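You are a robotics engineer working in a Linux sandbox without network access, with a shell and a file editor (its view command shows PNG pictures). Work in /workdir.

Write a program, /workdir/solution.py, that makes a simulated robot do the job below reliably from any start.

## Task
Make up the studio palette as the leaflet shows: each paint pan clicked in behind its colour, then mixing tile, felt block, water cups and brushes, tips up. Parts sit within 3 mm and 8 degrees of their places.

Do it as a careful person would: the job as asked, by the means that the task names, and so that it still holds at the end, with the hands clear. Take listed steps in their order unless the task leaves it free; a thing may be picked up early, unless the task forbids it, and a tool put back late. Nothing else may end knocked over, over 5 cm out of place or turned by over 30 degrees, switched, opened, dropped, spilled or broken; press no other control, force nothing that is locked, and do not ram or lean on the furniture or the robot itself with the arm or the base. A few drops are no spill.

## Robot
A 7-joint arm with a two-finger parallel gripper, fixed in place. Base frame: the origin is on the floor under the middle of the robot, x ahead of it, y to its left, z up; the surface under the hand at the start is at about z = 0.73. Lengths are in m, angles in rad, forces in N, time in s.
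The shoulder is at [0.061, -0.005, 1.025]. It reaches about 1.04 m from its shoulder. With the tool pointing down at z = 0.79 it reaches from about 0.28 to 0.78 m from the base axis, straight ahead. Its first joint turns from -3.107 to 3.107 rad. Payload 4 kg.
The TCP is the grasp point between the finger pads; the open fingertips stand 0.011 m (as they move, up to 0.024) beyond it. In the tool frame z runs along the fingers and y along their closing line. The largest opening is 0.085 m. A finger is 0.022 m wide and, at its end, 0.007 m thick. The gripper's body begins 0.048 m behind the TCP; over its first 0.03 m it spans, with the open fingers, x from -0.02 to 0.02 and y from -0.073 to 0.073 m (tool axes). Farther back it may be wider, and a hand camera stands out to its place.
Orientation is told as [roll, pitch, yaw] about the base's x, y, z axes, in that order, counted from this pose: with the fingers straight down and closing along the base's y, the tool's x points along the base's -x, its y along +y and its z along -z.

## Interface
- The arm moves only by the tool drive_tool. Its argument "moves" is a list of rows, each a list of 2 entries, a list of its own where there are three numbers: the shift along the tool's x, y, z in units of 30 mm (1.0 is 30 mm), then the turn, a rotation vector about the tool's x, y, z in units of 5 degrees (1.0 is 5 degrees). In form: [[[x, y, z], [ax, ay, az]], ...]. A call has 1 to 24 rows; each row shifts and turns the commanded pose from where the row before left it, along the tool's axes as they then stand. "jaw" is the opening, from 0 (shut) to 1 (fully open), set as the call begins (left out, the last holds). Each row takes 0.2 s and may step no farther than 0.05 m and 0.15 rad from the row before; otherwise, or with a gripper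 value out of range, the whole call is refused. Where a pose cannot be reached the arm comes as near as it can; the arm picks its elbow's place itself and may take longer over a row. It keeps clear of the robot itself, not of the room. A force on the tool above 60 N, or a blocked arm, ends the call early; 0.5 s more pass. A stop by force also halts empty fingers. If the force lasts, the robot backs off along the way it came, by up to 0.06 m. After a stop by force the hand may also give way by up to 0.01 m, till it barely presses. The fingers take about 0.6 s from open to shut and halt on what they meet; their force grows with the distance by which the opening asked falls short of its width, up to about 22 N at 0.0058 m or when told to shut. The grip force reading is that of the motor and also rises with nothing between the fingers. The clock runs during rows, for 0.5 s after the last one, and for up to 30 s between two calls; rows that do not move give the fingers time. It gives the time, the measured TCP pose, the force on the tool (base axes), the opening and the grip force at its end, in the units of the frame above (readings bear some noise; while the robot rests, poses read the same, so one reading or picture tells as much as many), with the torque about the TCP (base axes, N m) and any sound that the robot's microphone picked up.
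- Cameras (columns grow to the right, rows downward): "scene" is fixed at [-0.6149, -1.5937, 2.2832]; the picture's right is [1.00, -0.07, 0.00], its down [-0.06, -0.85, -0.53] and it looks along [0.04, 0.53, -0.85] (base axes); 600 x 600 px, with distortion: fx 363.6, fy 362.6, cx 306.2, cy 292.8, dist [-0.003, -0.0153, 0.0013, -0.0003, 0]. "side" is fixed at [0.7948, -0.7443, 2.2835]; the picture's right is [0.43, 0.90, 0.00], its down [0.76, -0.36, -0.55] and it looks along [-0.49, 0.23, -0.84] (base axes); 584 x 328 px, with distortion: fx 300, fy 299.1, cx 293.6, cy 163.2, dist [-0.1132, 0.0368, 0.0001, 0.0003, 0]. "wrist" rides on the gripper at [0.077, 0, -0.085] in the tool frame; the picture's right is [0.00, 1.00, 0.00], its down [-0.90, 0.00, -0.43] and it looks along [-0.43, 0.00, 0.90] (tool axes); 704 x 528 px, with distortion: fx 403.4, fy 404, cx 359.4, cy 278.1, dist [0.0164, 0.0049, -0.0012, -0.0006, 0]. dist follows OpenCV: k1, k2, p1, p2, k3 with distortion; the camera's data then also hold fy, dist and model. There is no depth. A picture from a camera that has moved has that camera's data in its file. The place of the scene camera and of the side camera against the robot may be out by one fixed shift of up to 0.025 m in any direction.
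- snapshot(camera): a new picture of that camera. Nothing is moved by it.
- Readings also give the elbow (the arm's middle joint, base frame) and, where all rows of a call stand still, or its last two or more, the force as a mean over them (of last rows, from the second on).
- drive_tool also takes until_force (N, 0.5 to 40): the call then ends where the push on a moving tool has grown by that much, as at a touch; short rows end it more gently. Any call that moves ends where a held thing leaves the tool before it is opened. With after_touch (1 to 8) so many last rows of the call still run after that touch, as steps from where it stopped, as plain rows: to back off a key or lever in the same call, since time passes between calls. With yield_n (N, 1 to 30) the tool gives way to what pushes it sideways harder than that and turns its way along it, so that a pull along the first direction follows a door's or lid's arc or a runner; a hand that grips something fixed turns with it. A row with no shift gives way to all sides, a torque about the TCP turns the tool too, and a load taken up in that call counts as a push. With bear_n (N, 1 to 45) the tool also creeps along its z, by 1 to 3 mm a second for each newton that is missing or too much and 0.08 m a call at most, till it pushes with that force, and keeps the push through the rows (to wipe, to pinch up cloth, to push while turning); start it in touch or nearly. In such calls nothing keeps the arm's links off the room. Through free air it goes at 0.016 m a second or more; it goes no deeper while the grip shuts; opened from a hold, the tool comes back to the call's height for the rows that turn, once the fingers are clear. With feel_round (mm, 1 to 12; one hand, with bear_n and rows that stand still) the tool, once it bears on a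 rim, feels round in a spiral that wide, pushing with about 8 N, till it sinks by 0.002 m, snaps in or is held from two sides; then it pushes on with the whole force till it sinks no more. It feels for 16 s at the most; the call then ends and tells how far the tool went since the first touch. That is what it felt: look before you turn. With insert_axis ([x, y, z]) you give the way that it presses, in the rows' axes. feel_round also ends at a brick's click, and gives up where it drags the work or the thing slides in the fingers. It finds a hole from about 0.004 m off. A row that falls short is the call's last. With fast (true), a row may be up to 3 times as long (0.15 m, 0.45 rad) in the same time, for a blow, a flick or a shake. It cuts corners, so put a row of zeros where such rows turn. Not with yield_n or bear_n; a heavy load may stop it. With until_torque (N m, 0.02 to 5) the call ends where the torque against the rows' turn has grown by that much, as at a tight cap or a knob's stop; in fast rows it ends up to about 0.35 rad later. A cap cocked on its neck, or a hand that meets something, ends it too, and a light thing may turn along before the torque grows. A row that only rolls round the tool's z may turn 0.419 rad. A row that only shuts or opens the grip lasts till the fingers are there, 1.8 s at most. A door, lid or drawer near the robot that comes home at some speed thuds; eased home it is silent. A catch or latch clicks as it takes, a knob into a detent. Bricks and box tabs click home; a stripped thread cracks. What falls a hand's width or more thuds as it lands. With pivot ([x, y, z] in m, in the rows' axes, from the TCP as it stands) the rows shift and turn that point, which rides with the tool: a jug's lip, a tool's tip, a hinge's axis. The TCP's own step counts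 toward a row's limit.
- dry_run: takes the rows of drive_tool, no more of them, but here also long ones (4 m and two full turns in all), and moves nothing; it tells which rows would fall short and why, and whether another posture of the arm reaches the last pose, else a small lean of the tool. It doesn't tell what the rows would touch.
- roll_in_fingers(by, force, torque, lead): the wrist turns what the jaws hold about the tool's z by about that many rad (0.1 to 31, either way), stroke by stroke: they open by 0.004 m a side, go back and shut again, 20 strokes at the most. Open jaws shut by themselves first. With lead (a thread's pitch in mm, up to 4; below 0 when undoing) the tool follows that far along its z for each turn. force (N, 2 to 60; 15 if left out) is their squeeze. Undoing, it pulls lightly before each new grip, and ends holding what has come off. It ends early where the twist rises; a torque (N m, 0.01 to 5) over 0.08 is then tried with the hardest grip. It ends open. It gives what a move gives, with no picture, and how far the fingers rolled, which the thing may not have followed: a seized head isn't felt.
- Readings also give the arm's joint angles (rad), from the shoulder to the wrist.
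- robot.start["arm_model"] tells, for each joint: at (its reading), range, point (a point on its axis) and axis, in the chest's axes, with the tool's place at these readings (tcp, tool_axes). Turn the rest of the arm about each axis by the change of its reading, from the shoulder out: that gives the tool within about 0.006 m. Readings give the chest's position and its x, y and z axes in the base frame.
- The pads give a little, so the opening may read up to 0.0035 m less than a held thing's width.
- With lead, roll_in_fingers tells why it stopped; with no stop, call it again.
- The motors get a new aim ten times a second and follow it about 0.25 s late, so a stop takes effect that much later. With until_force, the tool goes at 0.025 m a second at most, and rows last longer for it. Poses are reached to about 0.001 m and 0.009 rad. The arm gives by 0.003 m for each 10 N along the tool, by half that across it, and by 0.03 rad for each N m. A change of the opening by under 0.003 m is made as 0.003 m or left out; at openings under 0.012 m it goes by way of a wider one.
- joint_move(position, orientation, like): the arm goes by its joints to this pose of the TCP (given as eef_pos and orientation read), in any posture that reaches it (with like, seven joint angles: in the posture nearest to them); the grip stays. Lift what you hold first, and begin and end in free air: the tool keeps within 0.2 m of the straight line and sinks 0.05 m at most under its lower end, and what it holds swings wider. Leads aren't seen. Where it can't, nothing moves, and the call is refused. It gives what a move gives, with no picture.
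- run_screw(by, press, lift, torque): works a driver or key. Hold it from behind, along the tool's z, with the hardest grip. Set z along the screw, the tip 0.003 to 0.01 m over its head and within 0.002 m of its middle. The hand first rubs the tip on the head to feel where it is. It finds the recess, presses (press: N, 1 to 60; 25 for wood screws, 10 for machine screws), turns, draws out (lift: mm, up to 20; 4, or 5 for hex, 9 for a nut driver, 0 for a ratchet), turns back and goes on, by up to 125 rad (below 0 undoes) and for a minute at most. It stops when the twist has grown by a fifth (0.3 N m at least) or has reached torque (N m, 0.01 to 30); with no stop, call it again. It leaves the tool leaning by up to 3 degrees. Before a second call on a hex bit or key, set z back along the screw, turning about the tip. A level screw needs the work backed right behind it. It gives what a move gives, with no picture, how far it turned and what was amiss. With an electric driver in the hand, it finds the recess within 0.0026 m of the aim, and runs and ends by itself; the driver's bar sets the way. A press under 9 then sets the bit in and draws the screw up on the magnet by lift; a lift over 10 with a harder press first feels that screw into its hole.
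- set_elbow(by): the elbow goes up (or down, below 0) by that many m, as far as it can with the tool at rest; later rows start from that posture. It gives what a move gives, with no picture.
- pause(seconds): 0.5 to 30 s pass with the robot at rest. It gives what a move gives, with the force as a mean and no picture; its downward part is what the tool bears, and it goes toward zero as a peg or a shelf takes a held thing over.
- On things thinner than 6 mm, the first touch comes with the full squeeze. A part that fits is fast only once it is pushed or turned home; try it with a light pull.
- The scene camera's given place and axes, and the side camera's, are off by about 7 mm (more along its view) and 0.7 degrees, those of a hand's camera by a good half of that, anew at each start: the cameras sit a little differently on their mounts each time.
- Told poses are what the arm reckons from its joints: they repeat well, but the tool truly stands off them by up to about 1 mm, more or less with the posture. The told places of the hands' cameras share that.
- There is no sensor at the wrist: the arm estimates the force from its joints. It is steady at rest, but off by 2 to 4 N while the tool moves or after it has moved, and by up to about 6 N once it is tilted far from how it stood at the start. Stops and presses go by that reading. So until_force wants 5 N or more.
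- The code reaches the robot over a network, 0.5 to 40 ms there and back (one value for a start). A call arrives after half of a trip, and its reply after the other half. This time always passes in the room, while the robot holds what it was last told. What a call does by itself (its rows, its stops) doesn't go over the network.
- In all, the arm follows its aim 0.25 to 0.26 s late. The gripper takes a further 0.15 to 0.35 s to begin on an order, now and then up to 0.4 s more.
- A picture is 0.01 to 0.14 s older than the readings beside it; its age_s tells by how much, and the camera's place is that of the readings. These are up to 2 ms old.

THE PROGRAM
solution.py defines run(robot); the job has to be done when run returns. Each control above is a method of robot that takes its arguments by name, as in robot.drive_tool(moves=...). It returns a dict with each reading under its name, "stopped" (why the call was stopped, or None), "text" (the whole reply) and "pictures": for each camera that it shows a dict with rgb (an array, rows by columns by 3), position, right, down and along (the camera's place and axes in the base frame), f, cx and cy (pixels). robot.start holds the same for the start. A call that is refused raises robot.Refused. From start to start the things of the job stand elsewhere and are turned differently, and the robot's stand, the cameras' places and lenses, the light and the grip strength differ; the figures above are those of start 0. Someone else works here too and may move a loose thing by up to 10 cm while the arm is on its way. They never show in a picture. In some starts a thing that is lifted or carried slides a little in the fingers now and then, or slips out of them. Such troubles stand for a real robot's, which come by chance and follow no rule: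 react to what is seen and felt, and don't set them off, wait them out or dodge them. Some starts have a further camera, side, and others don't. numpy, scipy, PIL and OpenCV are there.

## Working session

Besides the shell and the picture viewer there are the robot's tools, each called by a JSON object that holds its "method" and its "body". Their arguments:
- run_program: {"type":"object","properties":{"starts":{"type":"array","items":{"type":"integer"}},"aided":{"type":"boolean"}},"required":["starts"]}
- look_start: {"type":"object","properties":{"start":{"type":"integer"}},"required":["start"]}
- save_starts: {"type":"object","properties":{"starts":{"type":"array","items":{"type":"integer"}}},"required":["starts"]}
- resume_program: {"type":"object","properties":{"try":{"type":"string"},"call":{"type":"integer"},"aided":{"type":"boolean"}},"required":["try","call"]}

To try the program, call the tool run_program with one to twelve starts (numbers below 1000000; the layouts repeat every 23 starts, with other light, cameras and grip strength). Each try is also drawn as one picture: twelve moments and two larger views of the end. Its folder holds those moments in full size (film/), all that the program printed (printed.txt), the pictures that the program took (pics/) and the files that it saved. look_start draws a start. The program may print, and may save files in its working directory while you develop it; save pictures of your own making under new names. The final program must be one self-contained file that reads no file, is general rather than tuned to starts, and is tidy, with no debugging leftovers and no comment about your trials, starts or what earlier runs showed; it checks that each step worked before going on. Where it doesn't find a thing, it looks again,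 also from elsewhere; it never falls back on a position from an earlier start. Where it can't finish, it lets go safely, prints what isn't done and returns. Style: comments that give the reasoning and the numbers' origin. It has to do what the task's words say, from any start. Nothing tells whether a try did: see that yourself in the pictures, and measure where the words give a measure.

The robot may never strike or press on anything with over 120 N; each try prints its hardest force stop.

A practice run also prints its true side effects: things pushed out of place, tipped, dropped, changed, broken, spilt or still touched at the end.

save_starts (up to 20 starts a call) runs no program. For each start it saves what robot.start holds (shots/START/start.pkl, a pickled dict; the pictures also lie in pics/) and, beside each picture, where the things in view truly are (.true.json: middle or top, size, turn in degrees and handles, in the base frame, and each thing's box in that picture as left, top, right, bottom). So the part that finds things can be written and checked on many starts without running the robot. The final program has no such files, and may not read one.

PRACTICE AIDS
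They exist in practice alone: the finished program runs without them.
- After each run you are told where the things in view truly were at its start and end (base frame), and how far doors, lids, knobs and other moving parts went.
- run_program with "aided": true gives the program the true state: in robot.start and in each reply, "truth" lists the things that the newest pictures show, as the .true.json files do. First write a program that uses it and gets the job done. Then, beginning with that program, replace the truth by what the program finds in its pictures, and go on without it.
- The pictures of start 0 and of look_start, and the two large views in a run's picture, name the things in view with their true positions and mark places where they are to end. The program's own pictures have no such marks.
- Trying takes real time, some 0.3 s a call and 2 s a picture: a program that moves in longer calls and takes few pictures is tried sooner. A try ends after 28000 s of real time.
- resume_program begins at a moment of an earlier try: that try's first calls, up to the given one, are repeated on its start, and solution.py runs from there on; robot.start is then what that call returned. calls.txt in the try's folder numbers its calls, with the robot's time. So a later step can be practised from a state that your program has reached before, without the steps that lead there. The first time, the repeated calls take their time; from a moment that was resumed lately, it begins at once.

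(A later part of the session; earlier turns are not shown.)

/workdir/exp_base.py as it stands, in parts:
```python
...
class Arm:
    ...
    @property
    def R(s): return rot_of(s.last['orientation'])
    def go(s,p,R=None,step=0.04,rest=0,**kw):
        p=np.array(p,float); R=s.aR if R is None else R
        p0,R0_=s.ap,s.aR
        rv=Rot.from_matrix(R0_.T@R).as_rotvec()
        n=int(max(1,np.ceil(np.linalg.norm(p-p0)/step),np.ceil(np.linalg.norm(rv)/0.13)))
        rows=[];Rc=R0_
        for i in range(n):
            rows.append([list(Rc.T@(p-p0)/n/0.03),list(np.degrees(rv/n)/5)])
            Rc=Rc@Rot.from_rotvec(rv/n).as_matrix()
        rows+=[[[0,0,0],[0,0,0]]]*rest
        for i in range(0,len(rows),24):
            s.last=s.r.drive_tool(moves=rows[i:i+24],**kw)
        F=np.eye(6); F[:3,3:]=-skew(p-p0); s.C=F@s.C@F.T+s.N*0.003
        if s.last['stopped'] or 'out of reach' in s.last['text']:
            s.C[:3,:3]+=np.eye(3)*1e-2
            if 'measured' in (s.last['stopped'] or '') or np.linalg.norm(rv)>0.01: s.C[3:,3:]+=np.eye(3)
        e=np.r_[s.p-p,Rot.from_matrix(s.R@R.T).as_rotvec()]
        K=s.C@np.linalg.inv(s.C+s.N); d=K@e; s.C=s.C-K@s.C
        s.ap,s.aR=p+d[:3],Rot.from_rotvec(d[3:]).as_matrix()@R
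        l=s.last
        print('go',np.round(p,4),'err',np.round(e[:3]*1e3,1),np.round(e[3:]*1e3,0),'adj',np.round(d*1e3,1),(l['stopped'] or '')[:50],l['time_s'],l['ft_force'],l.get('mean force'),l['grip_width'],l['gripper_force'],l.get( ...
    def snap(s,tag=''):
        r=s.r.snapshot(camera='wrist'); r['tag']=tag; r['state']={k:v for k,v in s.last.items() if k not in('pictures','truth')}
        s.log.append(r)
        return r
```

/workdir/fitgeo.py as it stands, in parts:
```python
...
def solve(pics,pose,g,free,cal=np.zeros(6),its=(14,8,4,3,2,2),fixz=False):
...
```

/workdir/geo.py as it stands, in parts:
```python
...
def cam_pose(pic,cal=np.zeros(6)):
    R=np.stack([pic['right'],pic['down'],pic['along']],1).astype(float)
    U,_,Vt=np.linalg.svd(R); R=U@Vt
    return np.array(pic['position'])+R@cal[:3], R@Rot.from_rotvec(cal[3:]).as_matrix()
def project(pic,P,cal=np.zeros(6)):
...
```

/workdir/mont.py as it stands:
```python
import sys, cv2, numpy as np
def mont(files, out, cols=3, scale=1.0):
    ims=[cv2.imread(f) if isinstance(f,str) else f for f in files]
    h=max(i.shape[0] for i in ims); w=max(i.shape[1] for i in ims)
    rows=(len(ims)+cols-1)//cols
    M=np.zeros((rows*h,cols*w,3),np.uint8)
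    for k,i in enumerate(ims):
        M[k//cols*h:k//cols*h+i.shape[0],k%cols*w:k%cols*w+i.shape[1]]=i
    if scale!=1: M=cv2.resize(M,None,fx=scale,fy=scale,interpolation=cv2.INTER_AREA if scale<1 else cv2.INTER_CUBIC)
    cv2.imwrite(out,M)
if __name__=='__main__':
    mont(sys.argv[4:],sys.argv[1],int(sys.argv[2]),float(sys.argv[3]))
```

View /workdir/v/a.png

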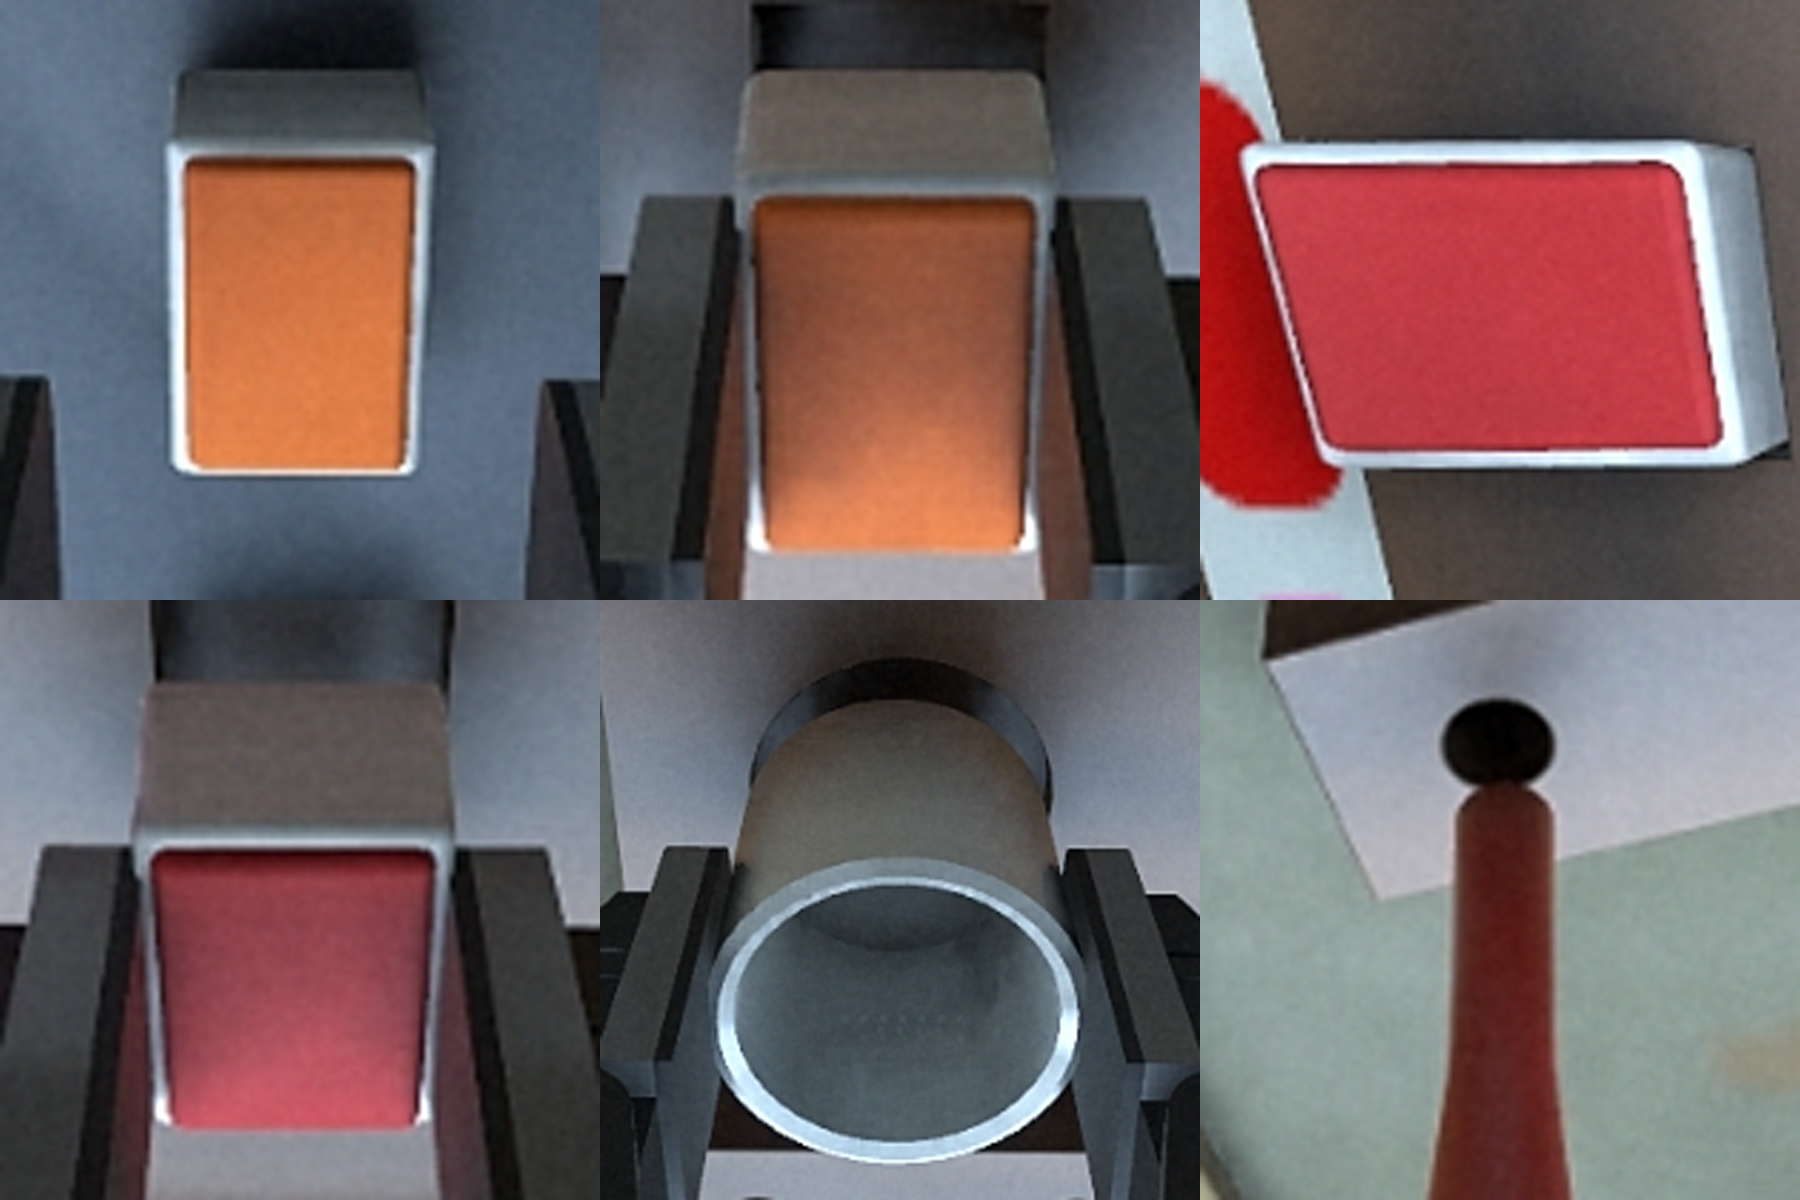

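```bash
cd /workdir; mkdir -p src; cat > src/a_geom.py <<'E'
import itertools
from dataclasses import dataclass

import cv2
import numpy as np
from scipy.ndimage import gaussian_filter1d, maximum_filter
from scipy.optimize import least_squares, linear_sum_assignment
from scipy.spatial.transform import Rotation

MM = 1e-3
DEG = np.pi / 180
UP = np.array([0.0, 0.0, 1.0])
inv = np.linalg.inv
norm = np.linalg.norm


class Trouble(Exception):
    """A step did not work; the message says what was seen or felt."""


# ---------------------------------------------------------------------------
# Poses are 4 x 4 matrices.

def pose(place=(0, 0, 0), turn=(0, 0, 0)):
    """The pose at a place, turned by a rotation vector."""
    frame = np.eye(4)
    frame[:3, :3] = Rotation.from_rotvec(turn).as_matrix()
    frame[:3, 3] = place
    return frame


def level_pose(place, yaw=0.0):
    return pose(place, UP * yaw)


def shifted(frame, shift):
    """The pose shifted along the base's axes."""
    return pose(shift) @ frame


def at_height(frame, z):
    return shifted(frame, UP * (z - frame[2, 3]))


def nudged(frame, step):
    """The pose after a shift and a turn along its own axes (six numbers)."""
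    return frame @ pose(step[:3], step[3:])


def step_between(a, b):
    """The six numbers that nudge pose a into pose b."""
    change = inv(a) @ b
    return np.r_[change[:3, 3], Rotation.from_matrix(change[:3, :3]).as_rotvec()]


def between(a, b, share):
    """A pose on the straight way from a to b."""
    return nudged(a, share * step_between(a, b))


def put(frame, points):
    return np.asarray(points) @ frame[:3, :3].T + frame[:3, 3]


def yaw_of(frame):
    return np.arctan2(frame[1, 0], frame[0, 0])


def tilt_of(frame):
    return np.arccos(np.clip(frame[2, 2], -1, 1))


def wrap(angle, period=2 * np.pi):
    return (angle + period / 2) % period - period / 2


def unit(vectors):
    return vectors / np.maximum(norm(vectors, axis=-1, keepdims=True), 1e-12)


def box_corners(low, high):
    return np.array(list(itertools.product(*zip(low, high))))


E
cat > src/b_shapes.py <<'E'
# ---------------------------------------------------------------------------
# Outlines. A shape, as the camera sees it, is a table with one row for each sample of an edge:
# its place, its direction, the way to the inside, and how the inside differs from the outside.

BRIGHT, DARK, RED, ANY = range(4)
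PLACE, ALONG, INWARD, CONTRAST = slice(0, 3), slice(3, 6), slice(6, 9), 9


def edge_rows(places, along, inward, contrast):
    rows = np.zeros((len(places), 10))
    rows[:, PLACE], rows[:, ALONG], rows[:, INWARD] = places, along, inward
    rows[:, CONTRAST] = contrast
    return rows


def rectangle(middle, size, contrast, pitch, corner):
    """The four sides of a level rectangle, sampled every `pitch` and `corner` short of the ends."""
    sides = []
    for along, across in ((0, 1), (1, 0)):
        half = size[along] / 2 - corner
        steps = np.linspace(-half, half, max(2, round(2 * half / pitch) + 1))
        for side in (-1, 1):
            outward = side * np.eye(3)[across]
            places = middle + np.outer(steps, np.eye(3)[along]) + outward * size[across] / 2
            sides.append(edge_rows(places, np.eye(3)[along], -outward, contrast))
    return np.vstack(sides)


def circle(middle, radius, contrast, count):
    angles = np.arange(count) * 2 * np.pi / count
    outward = np.c_[np.cos(angles), np.sin(angles), np.zeros(count)]
    return edge_rows(middle + radius * outward, np.cross(UP, outward), -outward, contrast)


def facing(rows, eye):
    """The samples whose outer side is turned to the eye."""
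    return rows[np.sum((eye - rows[:, PLACE]) * rows[:, INWARD], axis=1) < 0]


def box_silhouette(size, radius, eye, contrast, pitch):
    """The outline of a box with rounded edges that stands on the origin. It is the outline of the
    box's sharp core, pushed out by the radius at right angles to the line of sight."""
    core = np.array(size) / 2 - radius
    middle = UP * size[2] / 2
    edges = []
    for axis, signs in itertools.product(range(3), itertools.product((-1, 1), repeat=2)):
        along = np.eye(3)[axis]
        quadrant = np.insert(np.array(signs, float), axis, 0)
        half = core[axis] - radius
        steps = np.linspace(-half, half, max(2, round(2 * half / pitch) + 1))
        places = middle + quadrant * core + np.outer(steps, along)
        outward = unit(np.cross(along, places[0] - eye))
        outward *= np.sign(outward @ quadrant)
        if np.all(outward * quadrant >= 0):
            edges.append(edge_rows(places + radius * outward, along, -outward, contrast))
    return np.vstack(edges)


def lathe_silhouette(profile, eye, contrast, pitch):
    """The two sides of a thing turned about z, from its profile of (height, radius) pairs."""
    heights = np.arange(profile[0, 0], profile[-1, 0], pitch)
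    radii = np.interp(heights, *profile.T)
    flare = np.gradient(radii, heights)
    sideways = unit(np.cross(UP, eye))
    return np.vstack([edge_rows(np.outer(heights, UP) + np.outer(radii, outward),
                                UP + np.outer(flare, outward), -outward, contrast)
                      for outward in (sideways, -sideways)])


E
cat > src/d_view.py <<'E'
# ---------------------------------------------------------------------------
# Seeing

class View:
    """One picture of the wrist camera. `mount` corrects the camera's told pose."""

    def __init__(self, picture, mount, tool, opening):
        self.rgb = picture["rgb"].astype(np.float32)
        self.focal = np.array([picture["f"], picture.get("fy", picture["f"])])
        self.centre = np.array([picture["cx"], picture["cy"]])
        self.distortion = picture.get("dist", np.zeros(5))
        axes = np.stack([picture["right"], picture["down"], picture["along"]], axis=1)
        self.told = pose(picture["position"], Rotation.from_matrix(axes).as_rotvec())
        self.camera = self.told @ mount
        self.tool = tool
        # Every paint, the woods and the desk lack at least one primary, so the weakest channel
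        # sets white things off from all of them. Redness is a ratio, which shade leaves alone.
        self.whiteness = self.rgb.min(axis=2)
        self.redness = np.log((self.rgb[..., 0] + 15) / (self.rgb[..., 1] + 15))
        self.layers = np.dstack([self.whiteness, 100 * self.redness])
        self.hand = [put(tool, box_corners(low, high)) for low, high in finger_boxes(opening)]

    def project(self, points):
        seen = put(inv(self.camera), points)
        x, y = np.moveaxis(seen[..., :2] / np.maximum(seen[..., 2:], 5 * MM), -1, 0)
        k1, k2, p1, p2, k3 = self.distortion
        r2 = np.minimum(x * x + y * y, 4.0)
        gain = 1 + r2 * (k1 + r2 * (k2 + r2 * k3))
        bent = [x * gain + 2 * p1 * x * y + p2 * (r2 + 2 * x * x),
                y * gain + 2 * p2 * x * y + p1 * (r2 + 2 * y * y)]
        return np.stack(bent, axis=-1) * self.focal + self.centre

    def point_at(self, pixel, z):
        """Where a pixel's ray meets the height z (the slight distortion is left out)."""
        ray = self.camera[:3, :3] @ np.r_[(pixel - self.centre) / self.focal, 1]
        return self.camera[:3, 3] + ray * (z - self.camera[2, 3]) / min(ray[2], -0.05)

    def eye_in(self, frame):
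        return put(inv(frame), self.camera[:3, 3])

    @staticmethod
    def sample(image, pixels, border=cv2.BORDER_REPLICATE):
        return cv2.remap(image, pixels.astype(np.float32), None, cv2.INTER_LINEAR, borderMode=border)

    def open_area(self, bodies):
        """1 where the picture is clear of its border and of these bodies (sets of corners)."""
        area = np.zeros(self.whiteness.shape, np.float32)
        area[1:-1, 1:-1] = 1
        for corners in bodies:
            pixels = np.clip(self.project(corners), -3000, 3000).astype(np.int32)
            cv2.fillConvexPoly(area, cv2.convexHull(pixels), 0)
        return cv2.erode(area, np.ones((7, 7), np.uint8))

    def colour(self, frame, size):
        """The median colour of a rectangle about a pose's origin."""
        x, y = np.meshgrid(*(np.linspace(-side / 2, side / 2, 9) for side in size))
        pixels = self.project(put(frame, np.dstack([x, y, 0 * x])))
        return np.median(self.sample(self.rgb, pixels), axis=(0, 1))

    def find_edges(self, frame, rows, reach, area):
        """Looks `reach` pixels to both sides of each sample of an outline for its edge. Gives the
        samples that are in view, their normals in the picture, the pixels where the edges lie,
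        and which of them were found."""
        pixels = self.project(put(frame, rows[:, PLACE]))
        rows = rows[self.sample(area, pixels[None], cv2.BORDER_CONSTANT)[0] > 0.99]
        if not len(rows):
            return rows, np.zeros((0, 2)), np.zeros((0, 2)), np.zeros(0, bool)
        pixels, along, inward = (self.project(put(frame, rows[:, PLACE] + 0.1 * MM * way))
                                 for way in (0, rows[:, ALONG], rows[:, INWARD]))
        along = unit(along - pixels)
        normals = along[:, ::-1] * [-1, 1]
        normals *= np.sign(np.sum(normals * (inward - pixels), axis=1))[:, None]

        # Four parallel scans are averaged against the grain; slopes are in levels per pixel.
        offsets = np.arange(-reach - 2.5, reach + 2.6, 0.5)
        scans = [pixels[:, None] + offsets[:, None] * normals[:, None] + beside * along[:, None]
                 for beside in (-1.5, -0.5, 0.5, 1.5)]
        profiles = np.mean([np.dstack([self.sample(self.layers, scan), self.sample(self.rgb, scan)])
                            for scan in scans], axis=0)
        slopes = 2 * gaussian_filter1d(profiles, 1.5, axis=1, order=1)
        kinds = [slopes[..., 0], -slopes[..., 0], slopes[..., 1], norm(slopes[..., 2:], axis=2) / 1.7]
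        strength = np.choose(rows[:, CONTRAST].astype(int)[:, None], kinds)[:, 4:-4]
        offsets = offsets[5:-5]

        before, here, after = strength[:, :-2], strength[:, 1:-1], strength[:, 2:]
        peaks = (here >= before) & (here > after) & (here > 2.5)
        merit = peaks * np.sqrt(np.abs(here)) * np.exp(-0.5 * (offsets / reach) ** 2)
        best = np.arange(len(rows)), merit.argmax(axis=1)
        bend = np.minimum(before[best] - 2 * here[best] + after[best], -1e-6)
        found = offsets[best[1]] + 0.25 * (before[best] - after[best]) / bend
        return rows, normals, pixels + found[:, None] * normals, peaks[best]


@dataclass
class Fit:
    frame: np.ndarray
    agreement: float    # share of the outline in view that lies within a pixel of an edge
    in_view: float      # share of the outline that is in view


def fit_outline(view, outline, guess, doubt, bodies=(), reach=6.0, start=None):
    """Fits a pose so that outline(eye) lies on the picture's edges. `doubt` holds six standard
    deviations of the guess, along and about its axes; `bodies` hide what lies behind them."""
    area = view.open_area(bodies)
    step = np.zeros(6) if start is None else step_between(guess, start)
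    for span in np.maximum(np.round(2 * reach * 0.65 ** np.arange(6)) / 2, 2.0):
        frame = nudged(guess, step)
        rows, normals, edges, found = view.find_edges(frame, outline(view.eye_in(frame)), span, area)
        if found.sum() < 6:
            return Fit(guess, 0.0, 0.0)

        def misses(trial):
            pixels = view.project(put(nudged(guess, trial), rows[:, PLACE]))
            return np.sum((pixels - edges) * normals, axis=1)

        slopes = np.stack([misses(step + change) - misses(step) for change in 1e-5 * np.eye(6)], 1) / 1e-5
        for _ in range(4):
            # Edges are good to 0.3 pixel, but neighbours err alike, so each counts as 0.7.
            miss = misses(step)
            weighted = slopes.T * found / (1 + (miss / (0.3 * span)) ** 2) / 0.7 ** 2
            step = step - np.linalg.solve(weighted @ slopes + np.diag(doubt ** -2.0),
                                          weighted @ miss + step / doubt ** 2)
    frame = nudged(guess, step)
    return Fit(frame, np.mean(found & (np.abs(misses(step)) < 1)),
               len(rows) / len(outline(view.eye_in(frame))))


def search_plane(view, rows, z, yaws, cell, count):
    """Rough poses at which a flat pattern of BRIGHT and DARK edges shows at the height z. The
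    picture is redrawn as a map of that plane, and its slopes, all cut to about the same strength,
    are correlated with the pattern at each yaw."""
    height, width = view.whiteness.shape
    spread = np.array([view.point_at(corner, z) for corner in box_corners((0, 0), (width, height))])
    below = view.camera[:2, 3]
    low = np.maximum(spread.min(axis=0)[:2], below - 0.3)
    high = np.minimum(spread.max(axis=0)[:2], below + 0.3)
    x, y = np.meshgrid(np.arange(low[0], high[0], cell), np.arange(low[1], high[1], cell))
    pixels = view.project(np.dstack([x, y, np.full_like(x, z)]))
    chart = cv2.GaussianBlur(np.log(view.sample(view.whiteness, pixels) + 20), (0, 0), 0.8)
    slopes = np.array(np.gradient(chart))[::-1]
    slopes *= view.sample(view.open_area(view.hand), pixels, cv2.BORDER_CONSTANT)
    slopes /= norm(slopes, axis=0) + 0.03

    half = int(norm(rows[:, :2], axis=1).max() / cell) + 3
    sign = np.where(rows[:, CONTRAST] == DARK, -1, 1) / len(rows)
    best, best_yaw = np.zeros(chart.shape), np.zeros(chart.shape)
    for yaw in yaws:
        turn = level_pose((0, 0, 0), yaw)
        column, row = (np.round(put(turn, rows[:, PLACE])[:, :2] / cell).astype(int) + half).T
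        score = 0
        for slope, inward in zip(slopes, put(turn, rows[:, INWARD]).T):
            kernel = np.zeros((2 * half + 1,) * 2, np.float32)
            np.add.at(kernel, (row, column), sign * inward)
            score = score + cv2.filter2D(slope, -1, kernel, borderType=cv2.BORDER_CONSTANT)
        best_yaw[score > best] = yaw
        best = np.maximum(best, score)
    peaks = np.argwhere((best == maximum_filter(best, int(12 * MM / cell))) & (best > 0.12))
    peaks = sorted(map(tuple, peaks), key=lambda peak: -best[peak])[:count]
    return [level_pose((x[peak], y[peak], z), best_yaw[peak]) for peak in peaks]


E
cat > src/c_kit.py <<'E'
# ---------------------------------------------------------------------------
# The kit. All sizes were measured on the kit itself, from several sides with the wrist camera.
# The palette's frame lies in the middle of its top face, with x to the user's right and y away
# from the user. A part's frame lies in the middle of its foot, with x along its length.

PALETTE_SIZE = np.array([310, 176, 20]) * MM
RECESS_DEPTH = 6 * MM
POCKETS = [np.array([x, y, 0]) * MM for y in (8.1, -47.9) for x in range(-125, 51, 35)]
STRIPS = [np.array([-37.5, y, 0.3]) * MM for y in (-16, -72)]
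SWATCHES = [np.array([x, y, 0.3]) * MM for y in (-16, -72) for x in range(-125, 51, 35)]
TILE_RECESS = np.array([-85, 60, 0]) * MM
FELT_RECESS = np.array([18, 60, 0]) * MM
CUP_RECESSES = [np.array([115, y, 0]) * MM for y in (6, -52)]
HOLDER = np.array([74.5, 49, 0]) * MM, np.array([150.5, 77, 22]) * MM
BRUSH_HOLES = [np.array([x, 63, 22]) * MM for x in (135, 90)]

STRIP_EDGES = np.vstack([rectangle(middle, (210 * MM, 14 * MM), BRIGHT, 5 * MM, 2 * MM)
                         for middle in STRIPS])
SWATCH_EDGES = np.vstack([rectangle(middle, (28 * MM, 11.8 * MM), DARK, 6 * MM, 4.5 * MM)
                          for middle in SWATCHES])
HOLE_EDGES = np.vstack([circle(middle, 4.7 * MM, DARK, 16) for middle in BRUSH_HOLES])
BORDER_EDGES = np.vstack([
    rectangle(np.zeros(3), PALETTE_SIZE, ANY, 8 * MM, 4 * MM),
    rectangle(np.mean(HOLDER, axis=0) + UP * 11 * MM, HOLDER[1] - HOLDER[0], ANY, 4 * MM, 3 * MM)])
RECESS_EDGES = np.vstack(
    [rectangle(middle, (20.9 * MM, 30.9 * MM), DARK, 6 * MM, 4 * MM) for middle in POCKETS]
    + [rectangle(TILE_RECESS, (112 * MM, 40 * MM), DARK, 6 * MM, 4 * MM),
       rectangle(FELT_RECESS, (47.9 * MM, 33.9 * MM), DARK, 6 * MM, 4 * MM)]
    + [circle(middle, 20.75 * MM, DARK, 32) for middle in CUP_RECESSES])


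def palette_outline(eye):
    """A recess's rim shows only where the dark wall under it is seen at least 3 pixels wide."""
    sight = eye - RECESS_EDGES[:, PLACE]
    wall_angle = RECESS_DEPTH * np.sum(sight * RECESS_EDGES[:, INWARD], axis=1) / np.sum(sight ** 2, axis=1)
    return np.vstack([STRIP_EDGES, SWATCH_EDGES, HOLE_EDGES, BORDER_EDGES,
                      RECESS_EDGES[wall_angle > 3 / 400]])


def finger_reach(opening):
    """How far the fingertips stand beyond the TCP; they swing back as they open (found by touch)."""
    return np.interp(opening, np.array([0, 20, 40, 60, 85]) * MM, np.array([24, 24.2, 22.5, 19, 11]) * MM)


def finger_boxes(opening):
    """Both fingers as boxes in the tool frame: the pad, its carrier, and the links above."""
    tip, inner = finger_reach(opening), opening / 2
    right = [((-11, 0, -38), (11, 7.5, 0)), ((-11, 0, -38), (11, 12, -12)),
             ((-14, 0, -55), (14, 19, -28)), ((-20, 0, -75), (20, 38, -45))]
    right = np.array(right) * MM + [0, inner, tip]
    left = np.sort(right * [1, -1, 1], axis=1)
    return np.vstack([right, left])


E
cat > dev.py <<'E'
import glob, json, pickle, numpy as np, cv2
def load_src():
    return ''.join(open(f).read() for f in sorted(glob.glob('/workdir/src/*.py')))
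exec(compile(load_src(),'core','exec'))
from mont import mont
R0=np.diag([-1.,1,-1])
def tool_from(r):
    T=np.eye(4); T[:3,:3]=Rotation.from_euler('xyz',r['orientation']).as_matrix()@R0; T[:3,3]=r['eef_pos']; return T
def start_view(s,mount=np.eye(4)):
    d=pickle.load(open(f'/workdir/shots/{s}/start.pkl','rb'))
    return View(d['pictures']['wrist'],mount,tool_from(d),d['grip_width'])
def truth(s):
    T={}
    for c in ['scene','wrist','side']:
        try:
            for t in json.load(open(f'/workdir/shots/{s}/pics/000_{c}.true.json'))['things']: T[(t['name'],tuple(t['centre']))]=t
        except FileNotFoundError: pass
    return list(T.values())
def canvas(v,k=2): return cv2.resize(v.rgb[:,:,::-1].astype(np.uint8),None,fx=k,fy=k,interpolation=cv2.INTER_CUBIC)
def draw(im,v,frame,outline,k=2,col=(0,255,0),bodies=None):
    rows=outline(v.eye_in(frame))
    if bodies is not None:
        rows,n,e,f=v.find_edges(frame,rows,2,v.open_area(bodies))
        px=v.project(put(frame,rows[:,PLACE])); good=f&(np.abs(((px-e)*n).sum(1))<1)
    else: px=v.project(put(frame,rows[:,PLACE])); good=np.ones(len(px),bool)
    for u,g in zip(px,good):
        cv2.circle(im,tuple(int(a) for a in np.clip((u+0.5)*k*8-4,-1e5,1e5)),8,col if g else (0,0,255),-1,cv2.LINE_AA,3)
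E
cat > t1.py <<'E'
from dev import *
import time
pat=np.vstack([STRIP_EDGES,SWATCH_EDGES])*np.r_[1,1,0,np.ones(7)]
ims=[]
for s in range(23):
    v=start_view(s); t=time.time()
    c=search_plane(v,pat,0.75,np.arange(-170,-9,2)*DEG,2*MM,4)
    t1=time.time()-t
    F=[fit_outline(v,palette_outline,g,np.r_[[5*MM]*3,.01,.01,.05],v.hand,6) for g in c]
    tr=truth(s)[0]
    print(s,round(t1,1),round(time.time()-t,1),tr['centre'][:2],tr['yaw'],[(np.round((f.frame[:3,3]-[*tr['centre'][:2],0.75])*1e3).tolist(),round(yaw_of(f.frame)/DEG),round(f.agreement,2),round(f.in_view,2)) for f in F[:3]])
    if s in(0,9):
        im=canvas(v); draw(im,v,F[0].frame,palette_outline,bodies=v.hand); a=cv2.resize(v.open_area(v.hand),None,fx=2,fy=2); im[a<.5]+=30; ims.append(im)
mont(ims,'v/a.png',2,0.7)
E
python3 t1.py | sed 's/np.float64//g'
```

```text
0 1.0 1.2 [0.566, 0.063] -93.0 [([-1.0, 2.0, -7.0], -93, (0.97), 0.87), ([-2.0, -33.0, -8.0], -93, (0.75), 0.8), ([1.0, 38.0, -7.0], -93, (0.68), 0.98)]
1 1.1 1.3 [0.564, 0.071] -87.0 [([9.0, 2.0, -8.0], -87, (0.97), 0.99), ([7.0, 37.0, -8.0], -87, (0.64), 0.99), ([11.0, -33.0, -8.0], -87, (0.63), 0.99)]
2 1.1 1.2 [0.54, 0.071] -88.0 [([9.0, -41.0, -12.0], -88, (0.5), 0.63), ([5.0, -157.0, -5.0], -91, (0.2), 0.98), ([-0.0, -189.0, -1.0], -93, (0.17), 1.0)]
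3 1.1 1.3 [0.542, 0.074] -85.0 [([-0.0, -1.0, -7.0], -85, (0.94), 0.97), ([2.0, -37.0, -7.0], -86, (0.64), 0.99), ([-3.0, 33.0, -8.0], -86, (0.68), 0.92)]
4 0.9 1.2 [0.543, -0.034] -91.0 [([3.0, -1.0, 1.0], -90, (0.99), 0.99), ([3.0, 34.0, 0.0], -90, (0.72), 0.9), ([2.0, -36.0, 1.0], -90, (0.68), 1.0)]
5 1.0 1.1 [0.565, 0.057] -86.0 [([1.0, -3.0, -0.0], -86, (0.96), 0.84), ([3.0, -39.0, -0.0], -86, (0.67), 0.9), ([6.0, -73.0, -0.0], -86, (0.55), 0.96)]
6 0.8 0.8 [0.551, 0.066] -91.0 []
7 0.8 1.0 [0.547, 0.069] -88.0 [([7.0, 0.0, -0.0], -88, (0.94), 0.61), ([10.0, -67.0, 1.0], -88, (0.45), 0.87), ([11.0, -105.0, 3.0], -88, (0.39), 0.98)]
8 0.9 1.1 [0.555, 0.065] -99.0 [([-8.0, -34.0, -5.0], -99, (0.69), 0.9), ([-3.0, 0.0, -5.0], -99, (0.99), 0.77), ([-14.0, -69.0, -5.0], -99, (0.58), 0.98)]
9 0.8 1.0 [0.567, 0.069] -98.0 [([9.0, 0.0, -1.0], -98, (0.68), 0.98), ([5.0, -34.0, -2.0], -98, (0.47), 0.99), ([14.0, 35.0, -2.0], -98, (0.47), 0.98)]
10 0.9 1.1 [0.567, 0.07] -90.0 [([4.0, -102.0, -8.0], -90, (0.36), 0.94), ([3.0, 2.0, -7.0], -90, (0.88), 0.56), ([-7.0, -143.0, -0.0], -94, (0.21), 1.0)]
11 0.9 1.1 [0.551, -0.044] -87.0 [([2.0, 1.0, 4.0], -87, (0.96), 0.99), ([-0.0, 36.0, 4.0], -87, (0.66), 0.99), ([3.0, -35.0, 5.0], -87, (0.64), 0.99)]
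12 0.9 1.2 [0.54, 0.073] -93.0 [([6.0, 2.0, -10.0], -93, (0.82), 1.0), ([4.0, -33.0, -10.0], -93, (0.54), 1.01), ([8.0, 37.0, -11.0], -93, (0.57), 1.0)]
13 1.0 1.2 [0.551, 0.077] -97.0 [([-0.0, 1.0, 1.0], -97, (0.9), 0.97), ([4.0, 35.0, 1.0], -98, (0.64), 0.87), ([-5.0, -34.0, 1.0], -98, (0.6), 1.0)]
14 1.0 1.1 [0.545, 0.011] -87.0 [([-1.0, 100.0, -2.0], -88, (0.44), 0.73), ([-4.0, 137.0, 3.0], -90, (0.26), 0.78), ([-3.0, 70.0, 3.0], -88, (0.6), 0.66)]
15 0.9 1.1 [0.541, 0.015] -84.0 [([0.0, 0.0, -1.0], -84, (0.8), 0.69), ([-4.0, 35.0, -1.0], -84, (0.57), 0.74), ([-6.0, 68.0, -3.0], -84, (0.42), 0.76)]
16 0.9 1.1 [0.618, -0.039] -82.0 [([4.0, -2.0, -0.0], -83, (0.82), 0.81), ([8.0, -37.0, 0.0], -83, (0.59), 0.87), ([-1.0, 33.0, 2.0], -83, (0.6), 0.83)]
17 0.9 1.2 [0.539, 0.072] -85.0 [([6.0, 4.0, -5.0], -85, (0.94), 1.0), ([3.0, 38.0, -5.0], -85, (0.6), 1.0), ([9.0, -31.0, -5.0], -85, (0.68), 1.0)]
18 1.0 1.3 [0.542, 0.07] -103.0 [([1.0, -4.0, -11.0], -104, (0.95), 0.96), ([9.0, 30.0, -11.0], -104, (0.71), 0.87), ([-7.0, -39.0, -11.0], -104, (0.66), 1.0)]
19 1.0 1.1 [0.541, -0.028] -86.0 [([-5.0, 38.0, 1.0], -85, (0.74), 0.49), ([-7.0, 72.0, 1.0], -85, (0.6), 0.62), ([-10.0, 107.0, 1.0], -85, (0.45), 0.7)]
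20 1.0 1.2 [0.557, 0.026] -83.0 [([-5.0, 1.0, 1.0], -83, (0.89), 0.78), ([-10.0, 36.0, 1.0], -83, (0.66), 0.83), ([-0.0, -34.0, -0.0], -82, (0.74), 0.63)]
21 0.9 1.0 [0.544, 0.072] -103.0 [([-4.0, 1.0, -1.0], -103, (0.84), 0.83), ([-13.0, -17.0, -11.0], -103, (0.35), 0.8), ([-10.0, -35.0, -4.0], -103, (0.61), 0.74)]
22 1.0 1.2 [0.543, 0.064] -85.0 [([7.0, -2.0, -18.0], -85, (0.98), 1.0), ([3.0, 33.0, -19.0], -85, (0.69), 1.02), ([10.0, -37.0, -13.0], -85, (0.54), 1.0)]
```

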